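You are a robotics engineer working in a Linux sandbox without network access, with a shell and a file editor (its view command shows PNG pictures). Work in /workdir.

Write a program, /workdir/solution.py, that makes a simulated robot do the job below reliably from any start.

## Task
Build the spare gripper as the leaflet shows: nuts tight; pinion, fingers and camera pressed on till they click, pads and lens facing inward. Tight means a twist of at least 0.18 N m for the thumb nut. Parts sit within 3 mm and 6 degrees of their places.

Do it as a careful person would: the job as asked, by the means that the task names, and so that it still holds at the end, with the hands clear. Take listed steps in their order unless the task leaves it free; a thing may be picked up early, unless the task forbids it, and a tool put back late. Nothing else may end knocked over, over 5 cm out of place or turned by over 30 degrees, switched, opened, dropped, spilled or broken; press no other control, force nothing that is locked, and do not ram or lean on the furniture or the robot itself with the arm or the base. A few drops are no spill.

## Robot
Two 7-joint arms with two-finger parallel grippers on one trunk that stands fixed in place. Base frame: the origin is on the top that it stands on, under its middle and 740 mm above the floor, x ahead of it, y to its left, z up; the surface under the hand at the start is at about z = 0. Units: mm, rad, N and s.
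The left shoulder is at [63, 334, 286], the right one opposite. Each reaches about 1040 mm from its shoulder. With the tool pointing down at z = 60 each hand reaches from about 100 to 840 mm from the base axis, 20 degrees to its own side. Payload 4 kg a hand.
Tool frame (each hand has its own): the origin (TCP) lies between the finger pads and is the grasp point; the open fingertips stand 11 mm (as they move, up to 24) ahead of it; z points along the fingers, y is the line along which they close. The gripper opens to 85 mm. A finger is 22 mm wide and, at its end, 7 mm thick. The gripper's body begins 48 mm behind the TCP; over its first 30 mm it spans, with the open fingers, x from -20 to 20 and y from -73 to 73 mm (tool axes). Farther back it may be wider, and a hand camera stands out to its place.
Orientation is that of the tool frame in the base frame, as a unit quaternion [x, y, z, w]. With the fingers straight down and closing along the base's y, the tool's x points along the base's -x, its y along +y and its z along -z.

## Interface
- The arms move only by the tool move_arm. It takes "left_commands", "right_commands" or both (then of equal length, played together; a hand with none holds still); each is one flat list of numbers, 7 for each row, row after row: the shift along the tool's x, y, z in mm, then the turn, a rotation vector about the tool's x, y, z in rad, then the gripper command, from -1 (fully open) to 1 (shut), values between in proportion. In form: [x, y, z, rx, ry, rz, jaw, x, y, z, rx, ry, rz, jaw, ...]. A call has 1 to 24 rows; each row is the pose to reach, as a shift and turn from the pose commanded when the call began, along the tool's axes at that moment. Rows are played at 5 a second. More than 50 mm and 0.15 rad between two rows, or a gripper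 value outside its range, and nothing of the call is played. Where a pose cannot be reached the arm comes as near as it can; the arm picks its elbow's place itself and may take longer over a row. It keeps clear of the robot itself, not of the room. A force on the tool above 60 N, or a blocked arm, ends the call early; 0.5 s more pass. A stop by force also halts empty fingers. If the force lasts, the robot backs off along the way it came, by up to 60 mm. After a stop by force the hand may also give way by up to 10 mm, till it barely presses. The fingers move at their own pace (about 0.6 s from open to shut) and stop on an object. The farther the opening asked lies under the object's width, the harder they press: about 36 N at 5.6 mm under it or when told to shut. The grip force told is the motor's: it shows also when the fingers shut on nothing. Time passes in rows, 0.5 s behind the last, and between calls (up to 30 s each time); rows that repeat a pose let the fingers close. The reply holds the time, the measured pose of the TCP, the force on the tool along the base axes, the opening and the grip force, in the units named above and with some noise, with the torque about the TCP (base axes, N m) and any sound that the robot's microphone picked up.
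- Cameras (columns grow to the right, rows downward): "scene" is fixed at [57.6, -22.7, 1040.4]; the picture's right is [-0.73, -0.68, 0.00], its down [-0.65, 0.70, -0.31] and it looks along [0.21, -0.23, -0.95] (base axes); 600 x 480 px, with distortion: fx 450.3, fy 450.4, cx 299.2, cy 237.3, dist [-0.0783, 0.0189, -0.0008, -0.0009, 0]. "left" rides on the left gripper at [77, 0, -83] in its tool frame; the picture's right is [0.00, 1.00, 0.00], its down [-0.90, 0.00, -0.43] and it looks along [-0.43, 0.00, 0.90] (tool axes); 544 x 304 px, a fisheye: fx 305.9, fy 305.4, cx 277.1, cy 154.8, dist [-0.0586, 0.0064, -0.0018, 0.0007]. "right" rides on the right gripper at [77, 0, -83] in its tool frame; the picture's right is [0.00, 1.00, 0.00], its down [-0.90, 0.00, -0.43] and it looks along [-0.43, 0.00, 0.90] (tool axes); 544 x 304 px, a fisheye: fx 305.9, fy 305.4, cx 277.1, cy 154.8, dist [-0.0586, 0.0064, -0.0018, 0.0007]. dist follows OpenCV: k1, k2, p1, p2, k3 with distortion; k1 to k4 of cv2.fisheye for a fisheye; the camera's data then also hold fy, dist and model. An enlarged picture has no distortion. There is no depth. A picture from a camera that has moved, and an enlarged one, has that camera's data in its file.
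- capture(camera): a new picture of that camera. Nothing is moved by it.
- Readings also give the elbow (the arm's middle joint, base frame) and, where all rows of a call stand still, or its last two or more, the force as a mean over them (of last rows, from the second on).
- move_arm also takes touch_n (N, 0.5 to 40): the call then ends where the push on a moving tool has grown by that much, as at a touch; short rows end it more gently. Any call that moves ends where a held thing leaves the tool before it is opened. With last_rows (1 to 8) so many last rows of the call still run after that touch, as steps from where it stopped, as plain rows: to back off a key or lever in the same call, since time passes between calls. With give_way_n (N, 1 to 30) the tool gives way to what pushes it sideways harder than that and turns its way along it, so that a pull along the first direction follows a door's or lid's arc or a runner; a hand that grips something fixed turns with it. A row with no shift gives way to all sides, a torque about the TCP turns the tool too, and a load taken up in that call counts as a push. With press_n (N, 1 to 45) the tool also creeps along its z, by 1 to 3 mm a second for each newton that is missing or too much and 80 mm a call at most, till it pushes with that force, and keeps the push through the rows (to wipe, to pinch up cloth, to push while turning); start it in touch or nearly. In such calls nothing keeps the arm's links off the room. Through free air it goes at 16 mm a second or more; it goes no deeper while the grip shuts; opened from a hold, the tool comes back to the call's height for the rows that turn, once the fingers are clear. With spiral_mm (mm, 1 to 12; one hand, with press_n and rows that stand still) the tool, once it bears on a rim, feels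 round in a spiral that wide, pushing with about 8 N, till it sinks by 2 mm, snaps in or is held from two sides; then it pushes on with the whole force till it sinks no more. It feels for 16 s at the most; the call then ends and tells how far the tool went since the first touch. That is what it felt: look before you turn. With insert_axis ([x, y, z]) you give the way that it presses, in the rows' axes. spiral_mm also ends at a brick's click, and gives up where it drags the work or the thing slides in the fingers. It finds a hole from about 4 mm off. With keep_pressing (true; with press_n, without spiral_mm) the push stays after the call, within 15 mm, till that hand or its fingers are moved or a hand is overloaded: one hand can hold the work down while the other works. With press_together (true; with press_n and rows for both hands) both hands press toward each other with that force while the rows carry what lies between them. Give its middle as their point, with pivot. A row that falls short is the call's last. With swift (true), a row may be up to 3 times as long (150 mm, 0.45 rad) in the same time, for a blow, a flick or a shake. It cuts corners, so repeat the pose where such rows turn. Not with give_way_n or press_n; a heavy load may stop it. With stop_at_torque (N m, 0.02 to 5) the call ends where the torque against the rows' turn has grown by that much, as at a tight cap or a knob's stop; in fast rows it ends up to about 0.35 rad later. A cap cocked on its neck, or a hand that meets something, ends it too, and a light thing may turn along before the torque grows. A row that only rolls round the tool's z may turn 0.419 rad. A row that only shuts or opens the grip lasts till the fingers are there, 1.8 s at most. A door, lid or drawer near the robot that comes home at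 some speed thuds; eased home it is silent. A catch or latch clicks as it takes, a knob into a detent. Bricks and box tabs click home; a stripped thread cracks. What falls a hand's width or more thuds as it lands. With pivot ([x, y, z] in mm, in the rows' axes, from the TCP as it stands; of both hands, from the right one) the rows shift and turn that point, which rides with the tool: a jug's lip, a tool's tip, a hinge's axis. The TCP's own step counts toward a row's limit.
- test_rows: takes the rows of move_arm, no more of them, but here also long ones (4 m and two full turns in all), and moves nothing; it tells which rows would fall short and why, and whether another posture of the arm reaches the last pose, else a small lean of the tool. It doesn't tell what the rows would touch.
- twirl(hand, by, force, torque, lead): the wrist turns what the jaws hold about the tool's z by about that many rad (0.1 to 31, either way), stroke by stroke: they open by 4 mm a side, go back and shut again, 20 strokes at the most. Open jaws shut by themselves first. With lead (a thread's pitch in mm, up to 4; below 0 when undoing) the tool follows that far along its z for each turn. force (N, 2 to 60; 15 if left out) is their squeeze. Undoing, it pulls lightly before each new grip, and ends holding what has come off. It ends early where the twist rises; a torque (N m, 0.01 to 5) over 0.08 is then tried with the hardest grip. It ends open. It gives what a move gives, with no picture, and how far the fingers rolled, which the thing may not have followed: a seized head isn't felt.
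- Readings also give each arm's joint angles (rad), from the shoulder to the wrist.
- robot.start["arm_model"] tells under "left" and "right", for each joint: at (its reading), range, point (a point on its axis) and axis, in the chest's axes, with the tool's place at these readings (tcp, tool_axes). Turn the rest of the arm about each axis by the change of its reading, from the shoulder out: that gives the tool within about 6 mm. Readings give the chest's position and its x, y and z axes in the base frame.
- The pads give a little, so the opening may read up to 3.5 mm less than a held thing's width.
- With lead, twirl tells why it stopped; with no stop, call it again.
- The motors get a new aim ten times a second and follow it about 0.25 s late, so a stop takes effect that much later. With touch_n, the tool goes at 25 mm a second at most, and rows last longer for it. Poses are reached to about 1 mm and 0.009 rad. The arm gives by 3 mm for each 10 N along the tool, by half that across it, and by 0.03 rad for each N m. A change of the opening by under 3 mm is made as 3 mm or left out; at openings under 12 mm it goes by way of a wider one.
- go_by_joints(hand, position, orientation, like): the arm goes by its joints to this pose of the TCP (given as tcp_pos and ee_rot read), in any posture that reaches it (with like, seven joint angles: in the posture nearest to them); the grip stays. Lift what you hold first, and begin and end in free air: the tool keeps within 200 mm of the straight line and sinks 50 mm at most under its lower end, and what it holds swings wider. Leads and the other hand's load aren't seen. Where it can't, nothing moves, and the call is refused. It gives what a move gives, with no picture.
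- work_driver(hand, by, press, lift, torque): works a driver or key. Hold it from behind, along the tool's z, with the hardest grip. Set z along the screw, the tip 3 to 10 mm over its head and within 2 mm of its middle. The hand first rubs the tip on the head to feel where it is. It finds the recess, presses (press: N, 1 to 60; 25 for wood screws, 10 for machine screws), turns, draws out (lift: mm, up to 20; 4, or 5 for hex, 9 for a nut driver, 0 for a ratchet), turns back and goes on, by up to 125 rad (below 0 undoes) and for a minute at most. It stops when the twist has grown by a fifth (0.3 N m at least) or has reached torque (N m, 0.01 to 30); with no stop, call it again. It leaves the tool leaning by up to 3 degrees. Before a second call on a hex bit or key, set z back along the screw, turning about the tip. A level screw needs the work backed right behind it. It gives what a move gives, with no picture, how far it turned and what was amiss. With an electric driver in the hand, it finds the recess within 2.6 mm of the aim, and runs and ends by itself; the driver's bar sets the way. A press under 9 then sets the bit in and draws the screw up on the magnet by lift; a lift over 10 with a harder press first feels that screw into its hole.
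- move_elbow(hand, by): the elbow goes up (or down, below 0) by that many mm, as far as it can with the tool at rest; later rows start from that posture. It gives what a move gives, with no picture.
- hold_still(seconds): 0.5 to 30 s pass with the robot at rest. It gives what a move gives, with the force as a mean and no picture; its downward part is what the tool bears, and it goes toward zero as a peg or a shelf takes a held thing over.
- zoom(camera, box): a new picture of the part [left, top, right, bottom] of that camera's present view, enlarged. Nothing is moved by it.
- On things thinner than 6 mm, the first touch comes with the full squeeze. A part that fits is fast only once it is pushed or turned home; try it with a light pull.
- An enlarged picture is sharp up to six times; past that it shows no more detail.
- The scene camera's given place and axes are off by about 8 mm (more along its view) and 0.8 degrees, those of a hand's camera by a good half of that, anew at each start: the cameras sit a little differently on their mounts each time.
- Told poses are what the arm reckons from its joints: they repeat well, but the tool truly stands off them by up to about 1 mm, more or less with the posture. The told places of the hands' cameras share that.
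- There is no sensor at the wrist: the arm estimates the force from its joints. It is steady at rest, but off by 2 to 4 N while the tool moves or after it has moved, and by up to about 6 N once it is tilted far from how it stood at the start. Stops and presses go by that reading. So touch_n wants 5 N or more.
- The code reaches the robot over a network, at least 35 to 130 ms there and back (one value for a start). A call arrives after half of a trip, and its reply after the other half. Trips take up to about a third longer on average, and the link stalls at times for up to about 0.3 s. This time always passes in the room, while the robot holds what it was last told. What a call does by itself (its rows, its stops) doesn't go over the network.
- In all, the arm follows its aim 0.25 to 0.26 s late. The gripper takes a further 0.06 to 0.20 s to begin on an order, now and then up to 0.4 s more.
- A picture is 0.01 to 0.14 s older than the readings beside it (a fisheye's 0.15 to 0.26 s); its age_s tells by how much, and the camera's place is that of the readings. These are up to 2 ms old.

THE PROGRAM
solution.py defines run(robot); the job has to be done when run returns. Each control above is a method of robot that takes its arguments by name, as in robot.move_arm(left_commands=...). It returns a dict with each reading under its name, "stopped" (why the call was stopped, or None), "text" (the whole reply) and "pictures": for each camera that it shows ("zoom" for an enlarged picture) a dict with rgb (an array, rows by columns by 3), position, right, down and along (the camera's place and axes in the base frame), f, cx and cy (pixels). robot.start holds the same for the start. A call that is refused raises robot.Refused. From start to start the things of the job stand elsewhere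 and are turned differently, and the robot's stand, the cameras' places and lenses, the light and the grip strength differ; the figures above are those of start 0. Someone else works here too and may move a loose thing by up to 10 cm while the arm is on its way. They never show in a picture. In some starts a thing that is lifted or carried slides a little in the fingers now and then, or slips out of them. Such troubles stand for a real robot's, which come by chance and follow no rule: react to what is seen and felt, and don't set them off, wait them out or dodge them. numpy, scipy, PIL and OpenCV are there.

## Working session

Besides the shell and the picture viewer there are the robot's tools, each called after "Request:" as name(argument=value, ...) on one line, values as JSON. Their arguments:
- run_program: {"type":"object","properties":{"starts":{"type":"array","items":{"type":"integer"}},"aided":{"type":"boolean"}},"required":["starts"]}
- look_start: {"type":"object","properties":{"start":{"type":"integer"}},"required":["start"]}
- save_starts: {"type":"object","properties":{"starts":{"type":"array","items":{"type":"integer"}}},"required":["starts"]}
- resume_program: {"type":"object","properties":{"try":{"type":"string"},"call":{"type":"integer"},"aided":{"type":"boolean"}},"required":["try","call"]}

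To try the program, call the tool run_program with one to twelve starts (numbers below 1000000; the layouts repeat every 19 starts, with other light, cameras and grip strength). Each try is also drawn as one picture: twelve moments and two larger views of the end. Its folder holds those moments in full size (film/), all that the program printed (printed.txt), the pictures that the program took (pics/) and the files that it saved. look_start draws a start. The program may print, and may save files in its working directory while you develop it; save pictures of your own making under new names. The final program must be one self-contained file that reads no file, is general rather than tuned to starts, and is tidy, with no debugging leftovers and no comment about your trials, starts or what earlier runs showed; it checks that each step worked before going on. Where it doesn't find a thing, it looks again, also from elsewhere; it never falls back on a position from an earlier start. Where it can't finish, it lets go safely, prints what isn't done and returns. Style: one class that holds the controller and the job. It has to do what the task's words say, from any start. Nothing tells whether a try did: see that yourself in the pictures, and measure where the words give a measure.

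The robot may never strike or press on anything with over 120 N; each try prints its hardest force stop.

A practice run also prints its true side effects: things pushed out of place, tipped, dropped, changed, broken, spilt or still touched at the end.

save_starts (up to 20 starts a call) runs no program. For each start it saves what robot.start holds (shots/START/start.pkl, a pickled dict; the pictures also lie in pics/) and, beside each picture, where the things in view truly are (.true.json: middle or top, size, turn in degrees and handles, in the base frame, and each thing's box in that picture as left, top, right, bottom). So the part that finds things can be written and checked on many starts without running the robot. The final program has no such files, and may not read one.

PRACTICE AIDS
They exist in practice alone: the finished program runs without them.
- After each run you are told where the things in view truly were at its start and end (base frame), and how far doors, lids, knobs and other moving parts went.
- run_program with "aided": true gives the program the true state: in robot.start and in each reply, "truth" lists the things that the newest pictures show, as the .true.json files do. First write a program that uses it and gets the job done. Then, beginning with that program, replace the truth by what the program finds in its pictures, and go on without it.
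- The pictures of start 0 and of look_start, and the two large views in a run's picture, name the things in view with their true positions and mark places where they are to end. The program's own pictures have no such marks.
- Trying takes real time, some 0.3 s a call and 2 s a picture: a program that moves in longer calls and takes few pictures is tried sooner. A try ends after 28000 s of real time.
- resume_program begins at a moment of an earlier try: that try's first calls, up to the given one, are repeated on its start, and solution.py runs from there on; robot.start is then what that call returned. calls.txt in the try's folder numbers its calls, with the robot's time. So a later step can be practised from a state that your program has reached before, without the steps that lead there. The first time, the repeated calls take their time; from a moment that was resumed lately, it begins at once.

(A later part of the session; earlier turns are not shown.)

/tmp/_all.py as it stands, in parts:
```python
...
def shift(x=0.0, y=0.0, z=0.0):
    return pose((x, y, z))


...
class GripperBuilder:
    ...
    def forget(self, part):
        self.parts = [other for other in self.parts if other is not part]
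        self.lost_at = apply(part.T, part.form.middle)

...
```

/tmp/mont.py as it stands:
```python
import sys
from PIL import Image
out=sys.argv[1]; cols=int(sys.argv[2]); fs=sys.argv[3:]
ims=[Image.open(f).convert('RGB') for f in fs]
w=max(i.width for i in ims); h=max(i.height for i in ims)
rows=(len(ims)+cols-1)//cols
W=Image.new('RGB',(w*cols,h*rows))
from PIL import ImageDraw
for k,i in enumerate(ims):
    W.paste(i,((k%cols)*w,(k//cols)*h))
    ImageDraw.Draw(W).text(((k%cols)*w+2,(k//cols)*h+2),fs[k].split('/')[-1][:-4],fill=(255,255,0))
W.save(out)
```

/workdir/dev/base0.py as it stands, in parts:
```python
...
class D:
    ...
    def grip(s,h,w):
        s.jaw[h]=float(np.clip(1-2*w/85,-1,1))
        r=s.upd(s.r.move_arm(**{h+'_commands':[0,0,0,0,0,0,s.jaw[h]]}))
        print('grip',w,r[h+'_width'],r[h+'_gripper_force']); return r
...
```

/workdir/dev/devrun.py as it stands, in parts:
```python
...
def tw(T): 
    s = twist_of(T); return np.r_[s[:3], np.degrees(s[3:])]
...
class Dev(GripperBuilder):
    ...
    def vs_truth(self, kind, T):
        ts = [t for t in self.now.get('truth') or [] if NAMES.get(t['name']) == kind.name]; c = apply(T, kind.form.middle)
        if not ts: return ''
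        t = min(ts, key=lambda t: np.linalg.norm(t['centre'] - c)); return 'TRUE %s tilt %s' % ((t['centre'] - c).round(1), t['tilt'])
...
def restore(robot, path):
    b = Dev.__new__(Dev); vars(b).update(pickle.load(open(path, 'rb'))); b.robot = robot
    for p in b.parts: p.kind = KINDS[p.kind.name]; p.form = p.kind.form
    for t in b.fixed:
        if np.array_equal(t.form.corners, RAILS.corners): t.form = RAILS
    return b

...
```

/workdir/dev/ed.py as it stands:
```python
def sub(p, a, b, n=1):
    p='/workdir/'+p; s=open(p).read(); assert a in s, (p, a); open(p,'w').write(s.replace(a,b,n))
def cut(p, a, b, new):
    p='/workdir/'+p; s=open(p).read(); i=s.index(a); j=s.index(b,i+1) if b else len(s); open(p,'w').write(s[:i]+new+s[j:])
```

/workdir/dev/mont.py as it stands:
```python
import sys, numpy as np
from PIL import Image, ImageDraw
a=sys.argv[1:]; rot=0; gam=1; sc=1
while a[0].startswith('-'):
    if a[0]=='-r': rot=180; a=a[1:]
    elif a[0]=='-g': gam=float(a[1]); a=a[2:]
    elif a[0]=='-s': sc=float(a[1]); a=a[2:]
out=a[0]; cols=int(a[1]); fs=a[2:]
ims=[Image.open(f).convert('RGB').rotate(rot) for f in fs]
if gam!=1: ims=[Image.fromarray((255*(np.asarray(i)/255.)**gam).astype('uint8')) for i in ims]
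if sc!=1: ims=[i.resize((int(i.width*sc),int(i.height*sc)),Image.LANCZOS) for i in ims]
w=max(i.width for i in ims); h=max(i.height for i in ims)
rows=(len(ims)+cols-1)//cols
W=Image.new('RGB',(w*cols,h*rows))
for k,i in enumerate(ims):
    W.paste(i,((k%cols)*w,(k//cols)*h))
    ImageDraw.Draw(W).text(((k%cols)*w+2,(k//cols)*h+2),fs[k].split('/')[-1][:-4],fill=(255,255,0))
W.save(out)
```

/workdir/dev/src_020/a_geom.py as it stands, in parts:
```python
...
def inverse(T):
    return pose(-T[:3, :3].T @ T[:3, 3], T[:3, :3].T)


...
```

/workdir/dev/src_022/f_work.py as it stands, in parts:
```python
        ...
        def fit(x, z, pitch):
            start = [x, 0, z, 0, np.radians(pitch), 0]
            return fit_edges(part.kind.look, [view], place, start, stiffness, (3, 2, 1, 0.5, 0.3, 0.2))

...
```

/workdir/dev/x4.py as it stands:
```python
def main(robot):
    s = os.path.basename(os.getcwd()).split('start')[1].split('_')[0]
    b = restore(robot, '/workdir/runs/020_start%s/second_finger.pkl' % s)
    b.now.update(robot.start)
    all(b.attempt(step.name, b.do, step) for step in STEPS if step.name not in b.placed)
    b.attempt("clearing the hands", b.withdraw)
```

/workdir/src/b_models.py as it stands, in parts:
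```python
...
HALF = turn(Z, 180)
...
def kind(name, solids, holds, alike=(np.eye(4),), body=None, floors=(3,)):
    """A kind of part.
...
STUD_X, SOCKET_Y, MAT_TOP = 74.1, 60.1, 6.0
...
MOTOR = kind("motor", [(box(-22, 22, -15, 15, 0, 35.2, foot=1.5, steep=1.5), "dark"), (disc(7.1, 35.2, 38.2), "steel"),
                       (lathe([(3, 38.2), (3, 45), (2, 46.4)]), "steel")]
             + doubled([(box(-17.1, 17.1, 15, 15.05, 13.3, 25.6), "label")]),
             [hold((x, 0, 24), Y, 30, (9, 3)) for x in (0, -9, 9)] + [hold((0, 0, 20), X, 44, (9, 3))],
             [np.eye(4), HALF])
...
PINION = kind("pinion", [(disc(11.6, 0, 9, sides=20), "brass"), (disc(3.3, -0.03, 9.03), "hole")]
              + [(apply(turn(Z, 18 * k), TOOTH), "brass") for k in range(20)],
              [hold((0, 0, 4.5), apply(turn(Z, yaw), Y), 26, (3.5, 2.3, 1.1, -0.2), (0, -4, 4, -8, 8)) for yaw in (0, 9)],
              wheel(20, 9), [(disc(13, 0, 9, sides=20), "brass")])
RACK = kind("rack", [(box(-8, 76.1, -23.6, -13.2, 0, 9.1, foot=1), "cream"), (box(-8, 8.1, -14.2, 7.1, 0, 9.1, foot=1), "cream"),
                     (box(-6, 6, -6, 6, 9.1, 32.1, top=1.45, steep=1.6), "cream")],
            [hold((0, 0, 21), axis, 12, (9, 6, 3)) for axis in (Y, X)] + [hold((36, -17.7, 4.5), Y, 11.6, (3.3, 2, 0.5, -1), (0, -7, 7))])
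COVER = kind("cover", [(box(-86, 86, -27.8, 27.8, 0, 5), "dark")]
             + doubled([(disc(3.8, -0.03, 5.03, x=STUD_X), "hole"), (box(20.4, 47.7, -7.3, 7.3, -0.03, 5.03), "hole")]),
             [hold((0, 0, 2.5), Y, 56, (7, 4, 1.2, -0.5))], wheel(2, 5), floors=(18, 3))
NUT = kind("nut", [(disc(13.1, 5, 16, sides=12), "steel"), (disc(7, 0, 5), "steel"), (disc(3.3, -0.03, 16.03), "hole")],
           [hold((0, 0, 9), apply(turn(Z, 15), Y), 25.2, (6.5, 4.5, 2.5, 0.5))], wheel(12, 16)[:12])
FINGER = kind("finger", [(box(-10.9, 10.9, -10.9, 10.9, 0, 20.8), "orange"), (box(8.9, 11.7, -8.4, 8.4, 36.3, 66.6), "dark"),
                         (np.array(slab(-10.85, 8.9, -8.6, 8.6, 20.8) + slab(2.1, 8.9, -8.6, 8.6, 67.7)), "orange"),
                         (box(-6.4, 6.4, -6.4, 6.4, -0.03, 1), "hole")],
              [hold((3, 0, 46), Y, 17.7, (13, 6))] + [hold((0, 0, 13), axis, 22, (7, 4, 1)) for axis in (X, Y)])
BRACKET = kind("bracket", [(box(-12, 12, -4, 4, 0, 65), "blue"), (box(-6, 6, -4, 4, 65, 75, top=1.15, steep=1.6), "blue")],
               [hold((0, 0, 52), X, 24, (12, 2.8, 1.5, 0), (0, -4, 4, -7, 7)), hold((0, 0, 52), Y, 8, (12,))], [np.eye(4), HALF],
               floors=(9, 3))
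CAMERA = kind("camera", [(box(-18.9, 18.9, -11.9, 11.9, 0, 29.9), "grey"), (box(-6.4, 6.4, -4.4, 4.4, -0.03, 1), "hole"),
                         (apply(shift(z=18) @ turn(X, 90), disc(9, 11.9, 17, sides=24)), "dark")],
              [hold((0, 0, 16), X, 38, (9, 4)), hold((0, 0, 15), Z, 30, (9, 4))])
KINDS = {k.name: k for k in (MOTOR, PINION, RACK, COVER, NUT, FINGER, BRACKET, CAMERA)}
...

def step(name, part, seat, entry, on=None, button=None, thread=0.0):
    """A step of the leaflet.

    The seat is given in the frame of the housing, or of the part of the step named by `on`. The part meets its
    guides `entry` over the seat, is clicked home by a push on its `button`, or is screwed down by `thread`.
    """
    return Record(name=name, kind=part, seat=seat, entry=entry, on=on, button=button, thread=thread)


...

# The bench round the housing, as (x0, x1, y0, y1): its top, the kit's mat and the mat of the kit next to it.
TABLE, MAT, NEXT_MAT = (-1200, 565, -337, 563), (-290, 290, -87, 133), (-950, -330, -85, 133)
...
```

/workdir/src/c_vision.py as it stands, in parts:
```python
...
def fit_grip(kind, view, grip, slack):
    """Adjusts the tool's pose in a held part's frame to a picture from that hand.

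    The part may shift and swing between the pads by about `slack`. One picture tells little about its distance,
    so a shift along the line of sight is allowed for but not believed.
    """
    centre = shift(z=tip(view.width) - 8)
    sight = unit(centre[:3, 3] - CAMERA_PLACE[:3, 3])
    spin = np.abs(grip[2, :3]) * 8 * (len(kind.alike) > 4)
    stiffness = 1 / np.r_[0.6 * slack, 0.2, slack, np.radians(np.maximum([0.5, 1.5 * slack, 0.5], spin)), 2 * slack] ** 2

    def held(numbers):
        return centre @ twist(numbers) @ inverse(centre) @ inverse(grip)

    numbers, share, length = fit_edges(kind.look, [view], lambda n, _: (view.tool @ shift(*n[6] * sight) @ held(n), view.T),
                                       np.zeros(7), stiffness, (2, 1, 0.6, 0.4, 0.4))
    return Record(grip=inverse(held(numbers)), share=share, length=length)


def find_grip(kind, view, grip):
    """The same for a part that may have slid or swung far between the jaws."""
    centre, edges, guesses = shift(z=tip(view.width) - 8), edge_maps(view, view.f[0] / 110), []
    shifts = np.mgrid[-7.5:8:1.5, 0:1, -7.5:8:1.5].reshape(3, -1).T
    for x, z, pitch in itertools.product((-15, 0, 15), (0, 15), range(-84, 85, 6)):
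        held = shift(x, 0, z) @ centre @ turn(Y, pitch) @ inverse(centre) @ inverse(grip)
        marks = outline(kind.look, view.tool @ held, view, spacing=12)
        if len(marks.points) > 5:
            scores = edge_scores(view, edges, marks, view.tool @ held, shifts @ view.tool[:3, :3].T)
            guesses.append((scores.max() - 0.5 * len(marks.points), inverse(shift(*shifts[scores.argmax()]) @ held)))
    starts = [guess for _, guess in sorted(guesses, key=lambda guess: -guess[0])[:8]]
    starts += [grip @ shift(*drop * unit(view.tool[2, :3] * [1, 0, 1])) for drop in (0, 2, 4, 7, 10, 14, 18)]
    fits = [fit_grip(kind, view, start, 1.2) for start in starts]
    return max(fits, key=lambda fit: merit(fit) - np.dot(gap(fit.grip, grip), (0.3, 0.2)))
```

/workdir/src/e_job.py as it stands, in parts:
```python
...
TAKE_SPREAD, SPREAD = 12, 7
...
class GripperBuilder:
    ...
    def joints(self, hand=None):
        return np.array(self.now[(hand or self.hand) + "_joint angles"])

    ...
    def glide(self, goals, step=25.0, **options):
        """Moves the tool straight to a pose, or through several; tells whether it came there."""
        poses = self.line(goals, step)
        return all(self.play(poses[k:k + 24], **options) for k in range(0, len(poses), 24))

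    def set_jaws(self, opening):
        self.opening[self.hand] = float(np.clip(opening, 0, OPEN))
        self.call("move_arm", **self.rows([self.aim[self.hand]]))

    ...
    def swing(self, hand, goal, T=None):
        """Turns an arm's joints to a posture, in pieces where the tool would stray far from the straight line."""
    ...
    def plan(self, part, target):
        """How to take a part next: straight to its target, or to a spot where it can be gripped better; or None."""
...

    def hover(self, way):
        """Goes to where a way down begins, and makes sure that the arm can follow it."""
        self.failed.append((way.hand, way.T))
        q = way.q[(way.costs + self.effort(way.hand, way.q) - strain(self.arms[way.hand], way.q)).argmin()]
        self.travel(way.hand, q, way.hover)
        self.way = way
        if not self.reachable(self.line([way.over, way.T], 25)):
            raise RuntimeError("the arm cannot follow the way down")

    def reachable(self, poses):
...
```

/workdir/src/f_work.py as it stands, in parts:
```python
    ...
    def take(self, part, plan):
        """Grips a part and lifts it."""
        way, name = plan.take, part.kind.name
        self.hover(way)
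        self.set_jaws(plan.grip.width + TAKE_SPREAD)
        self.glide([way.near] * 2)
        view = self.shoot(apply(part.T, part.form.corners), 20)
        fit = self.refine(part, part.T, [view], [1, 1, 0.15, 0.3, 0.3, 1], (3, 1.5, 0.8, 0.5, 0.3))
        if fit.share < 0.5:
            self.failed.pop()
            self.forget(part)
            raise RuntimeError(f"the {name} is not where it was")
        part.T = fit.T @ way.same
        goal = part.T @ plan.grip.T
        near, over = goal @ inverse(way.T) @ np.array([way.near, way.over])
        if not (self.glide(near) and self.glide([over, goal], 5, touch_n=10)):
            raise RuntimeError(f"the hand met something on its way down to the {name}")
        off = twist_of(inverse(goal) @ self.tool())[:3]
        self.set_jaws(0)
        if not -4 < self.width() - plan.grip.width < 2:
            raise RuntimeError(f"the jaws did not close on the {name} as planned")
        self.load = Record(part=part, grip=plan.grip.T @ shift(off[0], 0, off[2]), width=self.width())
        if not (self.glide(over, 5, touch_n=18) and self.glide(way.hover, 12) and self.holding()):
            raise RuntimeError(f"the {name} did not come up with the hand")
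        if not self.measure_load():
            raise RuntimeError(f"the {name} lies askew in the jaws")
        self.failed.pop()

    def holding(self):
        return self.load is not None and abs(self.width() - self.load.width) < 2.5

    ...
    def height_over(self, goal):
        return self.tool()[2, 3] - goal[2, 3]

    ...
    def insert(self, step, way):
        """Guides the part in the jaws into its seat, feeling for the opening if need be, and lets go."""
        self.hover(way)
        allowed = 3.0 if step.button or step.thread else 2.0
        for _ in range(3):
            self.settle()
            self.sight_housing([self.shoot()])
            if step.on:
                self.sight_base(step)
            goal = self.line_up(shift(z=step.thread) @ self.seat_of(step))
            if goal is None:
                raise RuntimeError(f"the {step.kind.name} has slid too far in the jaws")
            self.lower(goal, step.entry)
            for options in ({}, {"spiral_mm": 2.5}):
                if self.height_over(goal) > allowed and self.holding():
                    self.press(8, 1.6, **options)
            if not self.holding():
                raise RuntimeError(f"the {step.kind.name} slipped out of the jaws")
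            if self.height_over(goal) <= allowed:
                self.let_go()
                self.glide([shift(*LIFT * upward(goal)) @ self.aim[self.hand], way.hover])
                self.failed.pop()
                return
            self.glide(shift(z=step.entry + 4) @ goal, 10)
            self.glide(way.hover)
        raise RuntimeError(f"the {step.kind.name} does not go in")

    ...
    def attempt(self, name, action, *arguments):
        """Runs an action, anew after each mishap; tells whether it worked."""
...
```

```bash
cd /workdir && cat dev/devrun.py dev/h.py dev/t_grip.py dev/x4.py dev/x1.py dev/build.py dev/ed.py dev/ctx.sh; ls runs | tail -20; df -h /workdir | tail -1
```

```text
import time, pickle, os, traceback
np.set_printoptions(precision=2, suppress=True, linewidth=220)
_log = open('log.txt', 'w')
def log(*a):
    _log.write(' '.join(('%.2f' % x) if isinstance(x, float) else str(x) for x in a) + '\n'); _log.flush()
NAMES = {'servo motor':'motor','brass pinion':'pinion','toothed rack':'rack','slotted cover':'cover','thumb nut':'nut','gripper finger':'finger','camera bracket':'bracket','wrist camera':'camera'}
def tw(T): 
    s = twist_of(T); return np.r_[s[:3], np.degrees(s[3:])]
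def slim(view): return {k: v for k, v in vars(view).items() if k not in ('image', 'blinds', 'mask')}
def draw(view, items, name, blinds=()):
    pickle.dump(dict(slim(view), fit=items[0][1] if items else None), open(name + '.v', 'wb'))
    im = (255 * (view.rgb / 255.) ** .7).astype('uint8')
    for form, T in items:
        m = outline(form, T, view, blinds, spacing=4)
        if not len(m.points): continue
        f = find_edges(view, m, T, 4); miss, tr = match(f, np.zeros(len(m.points)), 2.0)
        for p, t in zip(f.pixels, tr):
            q = np.round(p).astype(int); im[q[1], q[0]:q[0] + 2] = (0, 255, 0) if t > .35 else (255, 0, 0)
    cv2.imwrite(name + '.jpg', im[..., ::-1])
SKIP = ('time:', 'left_', 'right_', 'chest ', 'left joints allow', 'right joints allow')
class Dev(GripperBuilder):
    n = 0; pic = 0; quiet = False; last = None
    def H(self, P): return apply(inverse(self.housing.T), P) if self.housing else P
    def vs_truth(self, kind, T):
        ts = [t for t in self.now.get('truth') or [] if NAMES.get(t['name']) == kind.name]; c = apply(T, kind.form.middle)
        if not ts: return ''
        t = min(ts, key=lambda t: np.linalg.norm(t['centre'] - c)); return 'TRUE %s tilt %s' % ((t['centre'] - c).round(1), t['tilt'])
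    def call(self, control, **a):
        self.n += 1
        try: r = super().call(control, **a)
        except RuntimeError as e: log('  #%d' % self.n, e); raise
        h = a.get('hand', self.hand)
        if r.get('truth') and self.housing:
            for t in r['truth']:
                if t['name'] == 'gripper housing': self.true_housing = t
        extra = ' | '.join(l for l in r['text'].split('\n') if l.strip() and not l.startswith(SKIP))
        opts = {k: v for k, v in a.items() if not k.endswith('commands') and k not in ('hand', 'position', 'orientation', 'like', 'camera', 'box', 'insert_axis', 'pivot')}
        if control not in ('zoom', 'capture'):
            Tl = self.tool(h)
            log('  #%d' % self.n, self.now['time'], control[:5], h[0], opts or '', self.H(Tl[:3, 3]), 'lean %.0f' % lean(Tl), 'F', self.now[h + '_force'], 'M', self.now[h + '_wrist_torque'], 'w', self.now[h + '_width'], 'g', self.now[h + '_gripper_force'], np.round(self.joints(h), 2) if control in ('go_by_joints',) else '', extra.replace('the force on the tool changed by as much as was asked; the commanded pose now lies on the row\'s line, as far along as the tool got', 'TOUCH')[:400])
        if r.get('stopped') and 'as much as was asked' not in r['stopped'] and 'stop_at_torque' not in a: log('STOPPED', self.n, control, r['stopped'][:150])
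        return r
    def allblinds(self, thing): return self.blinds(thing) + ([(self.load.part.form, self.tool() @ inverse(self.load.grip))] if self.load else [])
    def refine(self, thing, T0, views, slack, schedule):
        fit = super().refine(thing, T0, views, slack, schedule)
        nm = thing.kind.name if hasattr(thing, 'kind') else 'housing'; self.last = views
        if not self.quiet or nm == 'housing':
            self.pic += 1; log('fit', self.pic, nm, 'share', fit.share, 'len %.0f' % fit.length, 'change', tw(inverse(T0) @ fit.T))
            for i, v in enumerate(views): draw(v, [(thing.kind.look if hasattr(thing, 'kind') else thing.form, fit.T)], 'f%03d_%d_%s' % (self.pic, i, nm), self.allblinds(thing))
        return fit
    def identify(self, kinds, views, near, spread, without=()):
        t = time.process_time(); F = super().identify(kinds, views, near, spread, without); self.pic += 1
        log('ident', self.pic, self.H(near).round(), [k.name for k in kinds], *['%s %.2f/%.0f' % (f.kind.name, f.share, merit(f)) for f in F[:3]], self.vs_truth(F[0].kind, F[0].T) if F else '', 'cpu', time.process_time() - t)
        for i, v in enumerate(views): draw(v, [(f.kind.look, f.T) for f in F[:1]], 'f%03d_%d_ident' % (self.pic, i), self.blinds(*without))
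        return F
    def spot_parts(self, view):
        self.pic += 1; n = self.pic; r = super().spot_parts(view); draw(view, [(p.kind.look, p.T) for p in self.parts], 'f%03d_wide' % n)
        log('survey', n, len(self.parts), 'parts'); return r
    def locate(self, kind):
        p = super().locate(kind); log('LOCATED', p.kind.name, self.H(apply(p.T, p.form.middle)), 'tilt %.0f' % angle(p.T[:3, 2], Z), self.vs_truth(p.kind, p.T)); return p
    def report(self, text):
        log('TROUBLE', text); print('#%d' % self.n, text)
        if ': ' in text: self.save('trouble%d' % self.n)
    def calibrate(self, hand):
        s = super().calibrate(hand); log('calib', s, tw(inverse(CAMERA_PLACE) @ self.mount[hand]))
    def route(self, hand, goal):
        self.goal_q = goal; t = time.process_time(); r = super().route(hand, goal)
        if time.process_time() - t > 3: log('route', len(r), 'cpu', time.process_time() - t)
        return r
    def swing(self, hand, goal, T=None):
        try: super().swing(hand, goal, T)
        except RuntimeError: log('SWING', hand, self.joints(hand).tolist(), goal.round(3).tolist(), self.joints(OTHER[hand]).tolist()); raise
    def plan(self, part, target):
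        t = time.process_time(); p = super().plan(part, target)
        if not p: self.save('noplan%d' % self.n); return p
        log('plan', p.cost, p.take.hand, 'leans', lean(p.take.T), lean(p.put.T), 'w', p.grip.width, 'gc', p.grip.cost, 'hov %.0f' % gap(p.take.T, p.take.hover)[0], 'to', self.H(p.target[:3, 3]), 'cpu', time.process_time() - t); return p
    def plan_strokes(self, *a):
        t = time.process_time(); r = super().plan_strokes(*a); log('strokes', r[0].hand, lean(r[0].T), r[1], 'cpu', time.process_time() - t); return r
    def check(self, part, step):
        self.quiet = True
        try: off = super().check(part, step)
        finally: self.quiet = False
        self.pic += 1; V = self.last; log('CHECK', self.pic, step.name, off, 'tilt %.1f' % angle(part.T[:3, 2], Z), 'share', fit_pose(part.kind.look, part.T, V, [.1] * 6, (.5,), self.blinds(part)).share, 'clicked', self.clicked, self.vs_truth(part.kind, part.T))
        for i, v in enumerate(V): draw(v, [(part.kind.look, part.T)], 'f%03d_%d_check' % (self.pic, i), self.blinds(part))
        return off
    def withdraw(self):
        if self.now.get('truth') and self.housing and not getattr(self, 'told', 0):
            self.told = 1; nominal = {}; out = []
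            th = getattr(self, 'true_housing', None); Hs = self.site.copy()
            if th: Hs[:2, 3] = (np.array(th['centre']) - Hs[:3, :3] @ HOUSING.middle)[:2]
            for st in STEPS:
                nominal[st.name] = (nominal[st.on] if st.on else Hs) @ st.seat
                c = apply(nominal[st.name], st.kind.form.middle)
                ts = [t for t in self.now['truth'] if NAMES.get(t['name']) == st.kind.name]
                if ts:
                    t = min(ts, key=lambda t: np.linalg.norm(t['centre'] - c)); out.append('%s %s/%s' % (st.name.replace('first ', '1').replace('second ', '2'), ((t['centre'] - c) @ Hs[:3, :3]).round(1), t['tilt']))
            log('FINAL', *out)
        super().withdraw()
    def lower(self, goal, entry):
        self.goal = goal; super().lower(goal, entry); self.left()
    def press(self, *a, **k): super().press(*a, **k); self.left()
    def left(b): log('left', b.H(b.tool()[:3, 3]) - b.H(b.goal[:3, 3]))
    def shoot(self, *a):
        self.last_view = super().shoot(*a); return self.last_view
    def measure_load(self):
        g = self.load.grip; ok = super().measure_load(); view = self.last_view; self.pic += 1; part = self.load.part
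        T = view.tool @ inverse(self.load.grip); c = shift(z=tip(view.width) - 8)
        log('load', self.pic, ok, 'share', fit_pose(part.kind.look, T, [view], [.02] * 6, (.2,)).share, tw(inverse(c) @ inverse(self.load.grip) @ g @ c))
        draw(view, [(part.kind.look, T)], 'f%03d_load_%s' % (self.pic, part.kind.name))
        return ok
    def attempt(self, name, action, *a):
        log('=====', name, self.now['time']); ok = super().attempt(name, action, *a)
        if ok: self.save(name.replace(' ', '_'))
        return ok
    def save(self, name):
        d = {k: v for k, v in vars(self).items() if k not in ('robot', 'now', 'last', 'last_view')}
        d['now'] = {k: v for k, v in self.now.items() if k not in ('pictures', 'truth')}
        pickle.dump(d, open(name + '.pkl', 'wb')); log('SAVED', name, 'call', self.n)
def restore(robot, path):
    b = Dev.__new__(Dev); vars(b).update(pickle.load(open(path, 'rb'))); b.robot = robot
    for p in b.parts: p.kind = KINDS[p.kind.name]; p.form = p.kind.form
    for t in b.fixed:
        if np.array_equal(t.form.corners, RAILS.corners): t.form = RAILS
    return b

def run(robot):
    t0 = time.time()
    try: main(robot)
    except Exception: log(traceback.format_exc()); print(traceback.format_exc()[-600:])
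    log('real', time.time() - t0, time.process_time())
# offline harness: python -i dev/h.py or exec
import os, sys, subprocess, glob, json
os.chdir('/tmp')
_s=''.join(open(f).read().rstrip('\n')+('\n\n' if 'e_job' in f or 'ef_' in f or '/f_' in f or '/g_' in f else '\n\n\n') for f in sorted(glob.glob('/workdir/src/*.py')))
open('/tmp/_all.py','w').write(_s+open('/workdir/dev/devrun.py').read())
exec(compile(open('/tmp/_all.py').read(),'/tmp/_all.py','exec'))
from PIL import Image
def fresh(b):
    b.stand = [Record(form=form, T=np.eye(4)) for form in MAST] + [Record(form=PEDESTAL, T=shift(*arm.shoulder[:2])) for arm in b.arms.values()]
    lf=[t for t in b.fixed if t.form.high[2]==272]; H=b.housing
    frame=b.fixed[1].T
    b.fixed=[H]+[Record(form=form, T=frame) for form in FITTINGS + [RAILS]]+lf
    b.floors=[Record(form=form, T=frame) for form in FLOORS]; b.way=getattr(b,'way',None)
    b.bounds=[Record(form=form, T=frame) for form in WALLS]+[t for t in b.bounds if t.form.high[2]==270]
    return b
def get(run, name=None):
    d='/workdir/runs/'+run
    if name is None: name=max(glob.glob(d+'/trouble*.pkl'), key=lambda f:int(f.split('trouble')[1][:-4]))
    else: name=d+'/'+name+'.pkl'
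    b=GripperBuilder.__new__(GripperBuilder); vars(b).update(vars(restore(None,name))); return fresh(b)
def load_v(f):
    d=pickle.load(open(f,'rb')); v=Record(**d); v.name=f
    v.image=cv2.GaussianBlur(np.log(v.rgb.astype(np.float32)+12),(0,0),0.7); v.blinds=[(hand_shape(round(v.width)),v.tool)]; return v
def wire(view, items, sc=1, gam=.6, col=(0,255,0)):
    im=(255*(view.rgb/255.)**gam).astype('uint8')
    if sc!=1: im=cv2.resize(im,None,fx=sc,fy=sc,interpolation=cv2.INTER_CUBIC)
    for form,T in items:
        m=outline(form,T,view,spacing=3)
        if len(m.points):
            for p in project(view,apply(T,m.points)):
                q=np.round((p+.5)*sc-.5).astype(int); im[q[1],q[0]]=col
    return im
def mont(ims,cols,out='/tmp/m.png'):
    h=max(i.shape[0] for i in ims); w=max(i.shape[1] for i in ims)
    W=np.zeros((h*((len(ims)+cols-1)//cols),w*cols,3),'uint8')
    for k,i in enumerate(ims): W[(k//cols)*h:(k//cols)*h+i.shape[0],(k%cols)*w:(k%cols)*w+i.shape[1]]=i
    Image.fromarray(W).save(out)
def topmap(b, centre=(0,0), half=480, px=480, extra=()):
    sc=px/2/half; im=np.full((px,px,3),255,'uint8'); Hi=inverse(b.site)
    def P(p): q=apply(Hi,p); return np.c_[(q[:,0]-centre[0])*sc+px/2,(centre[1]-q[:,1])*sc+px/2].astype(np.int32)
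    for grp,col in ((b.floors,(200,200,200)),(b.bounds,(150,150,150)),(b.fixed,(0,0,0)),(b.stand[:2]+b.stand[3:],(255,0,0)),(b.parts,(0,0,255)),(extra,(0,160,0))):
        for t in grp:
            for c,_ in t.form.solids: cv2.polylines(im,[cv2.convexHull(P(apply(t.T,c)))],True,col,1)
            if hasattr(t,'kind'): cv2.putText(im,t.kind.name[:3],tuple(int(v) for v in P(t.T[None,:3,3])[0]),0,.35,(0,90,200),1)
    return im
exec(open('/workdir/dev/h.py').read())
import re
rng=np.random.default_rng(1); cases=[]
for f in sorted(glob.glob('/workdir/runs/025_*/log.txt')):
    L=[l.strip() for l in open(f) if l.startswith(('load','plan'))]
    for i,l in enumerate(L):
        if l.startswith('load') and L[i-1].startswith('plan'):
            cases.append((glob.glob(f[:-7]+'f%03d_load*.v'%int(l.split()[1]))[0],np.array([float(x) for x in re.search(r'\[(.*)\]',l)[1].split()])))
def measure(k,v,g):
    b=GripperBuilder.__new__(GripperBuilder); b.load=Record(part=Record(kind=k),grip=g); b.tool=lambda:v.tool; b.shoot=lambda *a:v
    return b.measure_load(), b.load.grip
R={}
for f,ch in cases[int(sys.argv[1])::2]:
    v=load_v(f); k=KINDS[f.split('_')[-1][:-2]]; c=shift(z=tip(v.width)-8)
    g=inverse(v.fit)@v.tool@c@twist(np.r_[ch[:3],np.radians(ch[3:])])@inverse(c)
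    D=lambda a,b_:tw(inverse(c)@inverse(a)@b_@c)[[0,2,4]]
    ok,g0=measure(k,v,g); d0=D(g0,g); sh=fit_grip(k,v,g,.3).share
    if not ok or np.abs(d0[:2]).max()>1.2 or abs(d0[2])>2: print('BASE',f[18:],ok,'%.2f'%sh,d0)
    r=[np.abs(d0)]
    for size in (2,5,12):
        down=-unit(v.tool[2,:3]*[1,0,1]); d=shift(*size*down)@c@turn(Y,rng.normal()*size*.8)@inverse(c)
        ok,g1=measure(k,v,g0@d); e=D(g1,g0); r.append(np.abs(e))
        if not ok or np.abs(e[:2]).max()>2.5 or abs(e[2])>5: print('  slide',size,f[18:],ok,e)
    R.setdefault(k.name,[]).append(np.concatenate(r))
for k,r in R.items(): print(k,len(r),np.sqrt(np.mean(np.square(r),0)).round(1))
def main(robot):
    s = os.path.basename(os.getcwd()).split('start')[1].split('_')[0]
    b = restore(robot, '/workdir/runs/020_start%s/second_finger.pkl' % s)
    b.now.update(robot.start)
    all(b.attempt(step.name, b.do, step) for step in STEPS if step.name not in b.placed)
    b.attempt("clearing the hands", b.withdraw)
def main(robot): Dev(robot).build()
import sys,glob
s=''.join(open(f).read().rstrip('\n')+('\n\n' if 'e_job' in f or 'ef_' in f or '/f_' in f or '/g_' in f else '\n\n\n') for f in sorted(glob.glob('/workdir/src/*.py')))
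for f in sys.argv[1:]: s+='\n'+open('/workdir/dev/'+f).read()
open('/workdir/solution.py','w').write(s.rstrip('\n')+'\n'); compile(s,'solution.py','exec')
def sub(p, a, b, n=1):
    p='/workdir/'+p; s=open(p).read(); assert a in s, (p, a); open(p,'w').write(s.replace(a,b,n))
def cut(p, a, b, new):
    p='/workdir/'+p; s=open(p).read(); i=s.index(a); j=s.index(b,i+1) if b else len(s); open(p,'w').write(s[:i]+new+s[j:])
#!/bin/bash
# ctx.sh run pattern before [nth] : log lines before a trouble
d=/workdir/runs/$1; n=$(grep -n "$2" $d/log.txt | sed -n "${4:-1}p" | cut -d: -f1)
head -n $((n+${A:-0})) $d/log.txt | grep -v "${V:-hold_\|every row is in\|SAVED}" | sed 's/ M \[[^]]*\]//; s/ g [0-9.]*//' | tail -n $(($3+1)) | cut -c1-${W:-200}
022_start10
022_start11
022_start12
022_start13
022_start3
022_start5
022_start6
022_start7
022_start8
022_start9
023_start9
024_start9
025_start14
025_start15
025_start17
025_start18
025_start43
025_start47
025_start48
025_start49
/dev/vda        252G  9.3G   72G  12% /
```

```bash
cd /workdir && cat > /tmp/e.py <<'EOF'
exec(open('/workdir/dev/ed.py').read())
sub('src/c_vision.py','np.radians(np.maximum([0.5, 1.5 * slack, 0.5], spin)), 2 * slack] ** 2','np.radians(np.maximum([0.5, 1.5 * slack, 0.5], spin)), 0.5] ** 2')
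sub('src/c_vision.py','fits = [fit_grip(kind, view, start, 1.2) for start in starts]','fits = [fit_grip(kind, view, start, 2.5) for start in starts]')
EOF
python /tmp/e.py; (time python dev/t_grip.py 0 > /tmp/g0.txt 2>&1 &  python dev/t_grip.py 1 > /tmp/g1.txt 2>&1; wait); cat /tmp/g0.txt /tmp/g1.txt
```

```text
BASE start17/f081_load_nut.v True 0.39 [0.27 1.4  1.4 ]
  slide 5 start17/f095_load_finger.v True [-4.29  4.54 -1.87]
BASE start49/f179_load_rack.v True 0.45 [-0.65  0.2   5.01]
  slide 5 start49/f179_load_rack.v True [-2.44  3.57 -1.92]
motor 6 [0.1 0.3 0.2 0.8 1.1 1.6 0.5 0.6 0.9 0.7 0.9 1.3]
rack 7 [0.3 0.2 1.9 0.4 0.4 0.2 1.  1.4 0.8 0.4 0.4 0.4]
cover 2 [0.2 0.5 0.1 0.2 0.3 0.1 0.2 0.3 0.1 0.2 0.3 0.1]
nut 6 [0.1 0.6 0.6 0.6 0.8 0.3 0.4 0.5 0.3 0.6 0.7 0.4]
finger 11 [0.2 0.5 0.2 0.7 0.8 0.8 1.4 1.5 1.7 0.6 0.7 1.8]
camera 2 [0.2 0.4 0.3 0.1 0.1 0.1 0.  0.1 0.1 0.1 0.1 0.1]
pinion 3 [0.3 0.6 0.2 0.4 0.6 0.3 0.1 0.2 0.1 0.  0.  0.1]
bracket 3 [0.5 0.1 0.8 0.1 0.1 0.3 0.2 0.2 0.4 0.7 0.7 0.4]
  slide 2 start18/f094_load_finger.v True [ 4.34 -5.32  0.27]
  slide 5 start18/f094_load_finger.v True [ 3.6  -5.99 -0.92]
  slide 12 start18/f094_load_finger.v True [ 3.47 -5.89 -0.99]
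  slide 2 start48/f100_load_finger.v True [-1.68  2.61  2.43]
  slide 5 start48/f100_load_finger.v True [-2.34  3.77  5.  ]
  slide 12 start48/f100_load_finger.v True [-0.23  0.69 13.54]
BASE start49/f174_load_rack.v True 0.29 [-7.79  0.93  4.84]
  slide 2 start49/f174_load_rack.v False [-0.75 -1.86 -0.05]
  slide 12 start49/f174_load_rack.v False [ -5.79 -10.51   6.86]
pinion 3 [0.2 0.4 0.1 0.4 0.5 0.1 0.5 0.6 0.1 0.4 0.5 0.1]
rack 6 [3.2 0.4 2.  0.5 0.9 0.4 0.5 0.6 0.5 2.4 4.3 2.8]
nut 6 [0.1 0.3 0.2 0.4 0.5 0.2 0.3 0.4 0.2 0.3 0.3 0.2]
finger 11 [0.1 0.2 0.1 1.5 1.9 0.8 1.4 2.3 1.9 1.1 1.9 4.2]
bracket 2 [0.1 0.2 0.5 0.5 0.5 0.6 0.6 0.7 0.7 0.5 0.7 0.8]
motor 5 [0.1 0.2 0.2 0.2 0.2 0.2 0.2 0.3 0.2 0.1 0.1 0.3]
cover 3 [0.  0.2 0.1 0.2 0.4 0.  0.2 0.3 0.  0.2 0.3 0. ]
camera 3 [0.1 0.1 0.2 0.2 0.3 0.1 0.2 0.3 0.1 0.3 0.4 0.1]
real	1m52.430s
user	1m50.178s
sys	0m0.649s
```

```bash
cd /workdir && python dev/mont.py -s 0.6 /tmp/m.png 3 runs/025_start49/f174_load_rack.jpg runs/025_start49/f179_load_rack.jpg runs/025_start17/f081_load_nut.jpg runs/025_start18/f094_load_finger.jpg runs/025_start48/f100_load_finger.jpg runs/025_start14/f084_load_finger.jpg; grep -n "load 174" -B14 -A22 runs/025_start49/log.txt | grep -v "hold_\|every row" | sed 's/ M \[[^]]*\]//' | cut -c1-180
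```

```text
591-ident 171 [-121.  149.   19.] ['rack'] rack 0.64/215 rack 0.42/-104 TRUE [-0.3 -0.1 -1.1] tilt 129 cpu 0.94
592-fit 172 rack share 0.64 len 1523 change [-1.71 -4.3   1.56  0.29 -0.08 -0.08]
593-LOCATED rack [-104.08  135.69   12.6 ] tilt 129 TRUE [-0.3 -0.1 -1.2] tilt 129
594-plan 9.62 right leans 53.60 60.00 w 11.60 gc 3.08 hov 130 to [ 222.82 -134.51    8.03] cpu 21.69
595-  #553 1076.10 go_by r  [-18.45 239.27 111.63] lean 53 F [2.5, -1.2, -1.4] w 30.70 g 0.00 [-0.71  1.06 -0.    1.18 -0.35  1.77 -1.62] 
597-  #555 1077.10 move_ r  [-18.45 239.17 111.63] lean 53 F [2.9, -0.7, -2.3] w 24.10 g 0.00  
598-  #556 1078.70 move_ r  [-54.34 193.54  64.03] lean 53 F [3.4, -0.4, 0.5] w 24.10 g 0.00  
599-fit 173 rack share 0.69 len 288 change [ 0.53 -0.19 -0.26 -0.04  0.09 -0.17]
600-  #558 1079.50 move_ r  [-54.34 193.84  64.23] lean 54 F [2.9, 0.4, -1.0] w 24.10 g 0.10  
601-  #559 1082.70 move_ r {'touch_n': 10} [-80.   161.79  30.13] lean 54 F [4.4, -2.4, 2.0] w 24.10 g 0.10  
602-  #560 1083.60 move_ r  [-80.1  161.69  28.83] lean 54 F [2.4, -2.4, -1.1] w 10.40 g 42.90  
603-  #561 1085.10 move_ r {'touch_n': 18} [-70.58 173.47  41.43] lean 54 F [3.6, -2.1, -1.6] w 10.40 g 42.60  
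604-  #562 1087.70 move_ r  [-18.45 238.87 111.43] lean 54 F [3.0, -0.8, -1.5] w 10.40 g 42.40  
605:load 174 True share 0.51 [-7.89  0.02  1.07  0.14  4.8   0.06]
606-  #565 1090.50 go_by r  [338.65  51.79 189.36] lean 10 F [1.9, -0.6, -1.6] w 10.40 g 42.80 [-1.16  0.81  0.11  1.03 -0.01  1.47 -1.61] 
607-  #566 1094.00 go_by r  [388.45 320.21 231.59] lean 39 F [1.1, -1.8, -1.7] w 10.00 g 42.60 [-1.02  0.69  0.01  1.35 -0.57  0.53 -0.95] 
608-  #567 1098.20 go_by r  [411.04 298.12 309.93] lean 63 F [1.9, -1.4, -0.4] w 10.00 g 41.90 [-0.87  0.56 -0.07  1.68 -1.1  -0.39 -0.31] 
609-  #568 1101.00 go_by r  [ 221.18 -108.28  125.44] lean 60 F [4.1, -4.3, -1.5] w 10.00 g 43.00 [-0.78  0.74  0.06  2.34 -1.57 -1.    0.07] 
612-load 175 True share 0.68 [ 5.13  0.22 -1.41 -0.1  -7.07  0.15]
614-  #574 1104.40 move_ r  [ 221.69 -107.81   59.14] lean 62 F [3.0, -3.9, 1.6] w 10.00 g 43.10  
615-  #575 1105.80 move_ r {'touch_n': 6} [ 222.18 -108.     53.14] lean 63 F [4.0, -3.7, -0.9] w 10.00 g 42.90  stopped in row 3 (right hand): TOUCH
616-left [0.18 0.34 2.05]
617-  #576 1106.90 move_ r  [ 222.08 -108.1    53.14] lean 62 F [4.1, -2.7, -1.0] w 18.10 g 0.10  
618-  #577 1108.30 move_ r  [ 221.58 -108.98  124.64] lean 60 F [3.7, -1.9, -0.6] w 18.10 g 0.10  
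619-  #578 1111.10 go_by r  [ 182.71 -100.38  143.  ] lean 30 F [0.9, -1.4, -1.2] w 18.10 g 0.10 [-1.05  0.35  0.05  2.25 -2.21 -0.62 -0.18] 
621-  #581 1115.30 go_by r  [359.14 -91.39 163.18] lean 36 F [3.5, -1.3, -1.4] w 18.10 g 0.10 [-1.56  0.45  0.05  2.05 -1.4   0.19  0.39] 
622-  #582 1118.30 go_by r  [ 230.85 -200.3   142.73] lean 30 F [1.9, -0.9, -1.1] w 18.10 g 0.10 [-2.09  0.55  0.02  1.85 -0.64  0.97  1.02] 
624-ident 176 [ 235. -136.   22.] ['rack'] rack 0.72/161 rack 0.24/-175 TRUE [-0.2  0.1 -1.3] tilt 96 cpu 0.74
625-fit 177 rack share 0.42 len 740 change [-2.95  0.47  2.51 -0.38  0.79 -1.64]
626-LOCATED rack [ 244.09 -144.63   41.95] tilt 95 TRUE [-0.2  0.1 -1.3] tilt 96
627-plan 10.28 right leans 35.31 59.92 w 12 gc 0.50 hov 75 to [-34.  -0.  62.] cpu 1.32
```

View /tmp/m.png

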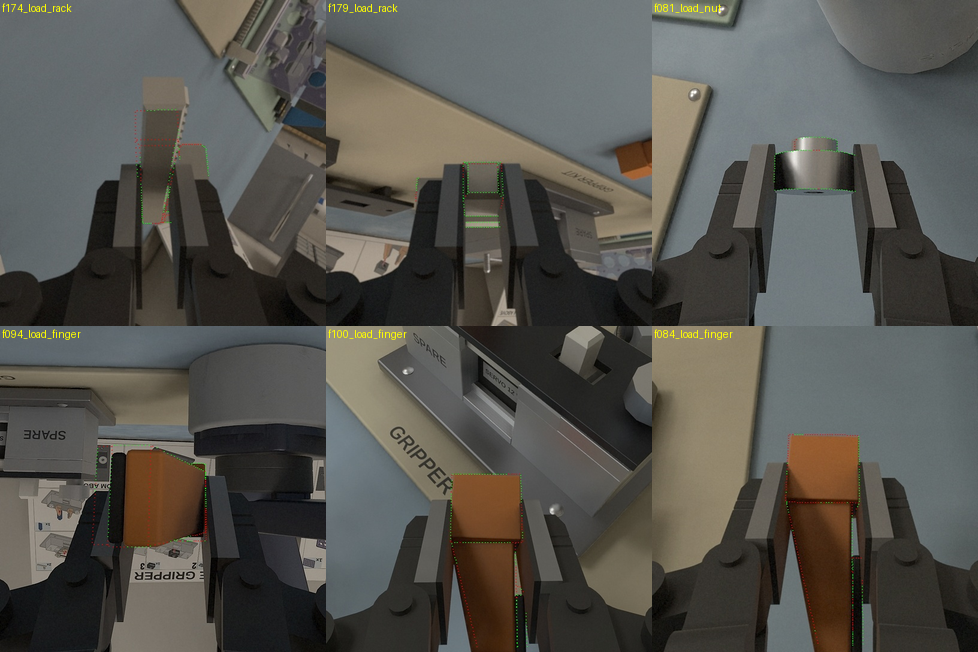

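```bash
cd /workdir && cat > /tmp/e.py <<'EOF'
exec(open('/workdir/dev/ed.py').read())
cut('src/b_models.py','def step(name','# The bench round the housing','''def step(name, part, seat, entry, caught, on=None, button=None, thread=0.0):
    """A step of the leaflet.

    The seat is given in the frame of the housing, or of the part of the step named by `on`. The part meets its
    guides `entry` over the seat, and they hold it from `caught` on. It is clicked home by a push on its `button`,
    or screwed down by `thread`.
    """
    return Record(name=name, kind=part, seat=seat, entry=entry, caught=caught, on=on, button=button, thread=thread)


STEPS = [step("motor", MOTOR, shift(z=24), 48, 4.5),
         step("pinion", PINION, shift(z=38.4), 9, 4.5, "motor", (0, 0, 9)),
         step("first rack", RACK, shift(-34, 0, 62), 11, 5),
         step("second rack", RACK, HALF @ shift(-34, 0, 62), 11, 5),
         step("cover", COVER, shift(z=72), 22, 8),
         step("first nut", NUT, shift(STUD_X, 0, 77), 5, 2.8, thread=6),
         step("second nut", NUT, shift(-STUD_X, 0, 77), 5, 2.8, thread=6),
         step("first finger", FINGER, shift(z=16), 16, 9, "first rack", (5.5, 0, 67.6)),
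         step("second finger", FINGER, shift(z=16), 16, 9, "second rack", (5.5, 0, 67.6)),
         step("bracket", BRACKET, shift(0, SOCKET_Y, 22), 20, 11),
         step("camera", CAMERA, shift(z=65), 10, 5, "bracket", (0, 0, 30))]

''')
f='src/f_work.py'
sub(f,'''        self.hover(way)
        self.set_jaws(plan.grip.width + TAKE_SPREAD)
''','''        self.hover(way, plan.grip.width + TAKE_SPREAD)
''')
sub(f,'''        if fit.share < 0.5:
            self.failed.pop()
            self.forget(part)
            raise RuntimeError(f"the {name} is not where it was")
        part.T = fit.T @ way.same
''','''        in_view = fit.length > 30
        if in_view and fit.share < 0.5:
            self.failed.pop()
            self.forget(part)
            raise RuntimeError(f"the {name} is not where it was")
        part.T = (fit.T if in_view else part.T) @ way.same
''')
sub(f,'''        allowed = 3.0 if step.button or step.thread else 2.0
''','')
sub(f,'''            for options in ({}, {"spiral_mm": 2.5}):
                if self.height_over(goal) > allowed and self.holding():''','''            for height, options in ((2.5, {}), (step.caught, {"spiral_mm": 2.5})):
                if self.height_over(goal) > height and self.holding():''')
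sub(f,'if self.height_over(goal) <= allowed:','if self.height_over(goal) <= step.caught:')
sub(f,'''            self.glide(shift(z=step.entry + 4) @ goal, 10)
            self.glide(way.hover)
''','''            self.glide([shift(z=step.entry + 4) @ goal, way.hover], 10)
            self.swing(self.hand, self.joints(), way.hover)
''')
sub(f,'''        self.hover(way)
        self.set_jaws(0)
''','''        self.hover(way, 0)
''')
sub(f,'''        self.hover(way)
        self.set_jaws(25 + SPREAD)
''','''        self.hover(way, 25 + SPREAD)
''')
f='src/e_job.py'
sub(f,'''    def hover(self, way):
        """Goes to where a way down begins, and makes sure that the arm can follow it."""''','''    def hover(self, way, opening=None):
        """Goes to where a way down begins, sets the jaws, and makes sure that the arm can follow it."""''')
sub(f,'''        self.way = way
        if not self.reachable''','''        self.way = way
        if opening is not None:
            self.set_jaws(opening)
        if not self.reachable''')
f='dev/devrun.py'
sub(f,"tw(inverse(c) @ inverse(self.load.grip) @ g @ c))","tw(inverse(c) @ inverse(self.load.grip) @ g @ c), self.vs_truth(part.kind, T))")
open('/workdir/dev/x4.py','w').write('''def main(robot):
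    b = restore(robot, '/workdir/runs/025_start47/trouble123.pkl')
    b.now.update(robot.start)
    for p in b.placed.values(): p.kind = KINDS[p.kind.name]
    all(b.attempt(step.name, b.do, step) for step in STEPS[:2] if step.name not in b.placed)
''')
EOF
python /tmp/e.py; python dev/build.py devrun.py x4.py; bash dev/ctx.sh 025_start47 "TROUBLE" 6; ls runs/025_start47 | grep pkl; sed -n 118,126p runs/025_start47/calls.txt | cut -c1-200
```

```text
  #118 207.60 go_by r  [-279.96 -351.78  262.84] lean 10 F [-1.1, -0.2, -0.6] w 85.10 [ 2.32  0.25 -0.45  1.76  0.24  1.29 -0.65] 
  #119 209.70 go_by r  [-106.19 -311.01  386.5 ] lean 17 F [-1.4, 0.2, -0.3] w 85.10 [ 2.25 -0.29 -0.49  1.84  0.14  1.68 -0.97] 
  #120 212.30 go_by r  [   5.61 -108.25  317.86] lean 34 F [-0.2, -0.8, -0.6] w 85.10 [ 1.72 -0.22 -0.23  2.18  0.47  1.49 -0.35] 
  #121 215.10 go_by r  [-273.05  177.84  467.78] lean 50 F [-0.1, 1.6, -0.2] w 85.10 [ 1.66  0.18 -0.11  1.5   0.82  1.03 -0.92] 
  #122 219.30 go_by r  [-281.93    5.39  115.16] lean 23 F [-1.7, 0.1, -1.8] w 85.10 [ 1.43  0.69 -0.01  1.61 -0.35  1.11 -1.25] 
  #123 219.30 test_ r  [-281.93    5.39  115.16] lean 23 F [-1.7, 0.1, -1.8] w 85.10  right hand would fall short: row 4, 5 (row 4: the arm would meet the robot's body; short by 5.0 mm and 0.0 rad; no
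TROUBLE pinion: the arm cannot follow the way down
clearing_the_hands.pkl
getting_ready.pkl
motor.pkl
trouble123.pkl
trouble145.pkl
trouble164.pkl
trouble183.pkl
trouble209.pkl
trouble228.pkl
trouble246.pkl
trouble269.pkl
trouble275.pkl
118 207.6 s go_by_joints
119 209.7 s go_by_joints
120 212.3 s go_by_joints
121 215.1 s go_by_joints
122 219.3 s go_by_joints
123 219.3 s test_rows
124 220.4 s hold_still
125 221.2 s move_arm
126 225.0 s go_by_joints
```

Request:
resume_program(try="025_start47", call=123, aided=true)

```text
start 47: the program ran to its end; ended at 342 s after 60 calls; force stops 0; side effects: none; picture: runs/026_start47/film.png
truly, at the start (base frame, mm): servo motor middle [256.0, 198.0, 23.0], turned -152.0 degrees; toothed rack middle [457.0, 13.0, 16.0], turned -40.0 degrees; toothed rack middle [155.0, 206.0, 19.0], turned 106.0 degrees; slotted cover middle [422.0, -158.0, 21.0], turned -45.0 degrees; camera bracket middle [401.0, -250.0, 47.0], turned -45.0 degrees; thumb nut middle [91.0, -161.0, 8.0], turned -52.0 degrees; gripper finger middle [339.0, 47.0, 10.0], turned -113.0 degrees; thumb nut middle [98.0, 38.0, 14.0], turned 46.0 degrees; gripper finger middle [545.0, -97.0, 10.0], turned 50.0 degrees; brass pinion middle [-28.0, 87.0, 8.0], turned -69.0 degrees; wrist camera middle [527.0, -279.0, 15.0], turned -48.0 degrees; gripper leaflet middle [476.0, 211.0, 133.0], turned -41.0 degrees; gripper housing middle [226.0, -85.0, 47.0], turned -45.0 degrees
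truly, at the end (base frame, mm): servo motor middle [216.0, -94.0, 47.0], turned 135.0 degrees; toothed rack middle [457.0, 13.0, 16.0], turned -40.0 degrees; toothed rack middle [155.0, 206.0, 19.0], turned 106.0 degrees; slotted cover middle [422.0, -158.0, 21.0], turned -45.0 degrees; camera bracket middle [401.0, -250.0, 47.0], turned -45.0 degrees; thumb nut middle [91.0, -161.0, 8.0], turned -52.0 degrees; gripper finger middle [339.0, 47.0, 10.0], turned -113.0 degrees; thumb nut middle [98.0, 38.0, 14.0], turned 46.0 degrees; gripper finger middle [545.0, -97.0, 10.0], turned 50.0 degrees; brass pinion middle [216.0, -94.0, 67.0], turned -110.0 degrees; wrist camera middle [527.0, -279.0, 15.0], turned -48.0 degrees; gripper housing middle [226.0, -85.0, 47.0], turned -45.0 degrees; small peg board middle [-20.0, 179.0, 79.0], turned -135.0 degrees; hexagon plug middle [-90.0, 176.0, 18.0], turned -45.0 degrees; hexagon plug middle [-26.0, 240.0, 18.0], turned -45.0 degrees; stand leaflet middle [100.0, 665.0, 133.0], turned -45.0 degrees
```

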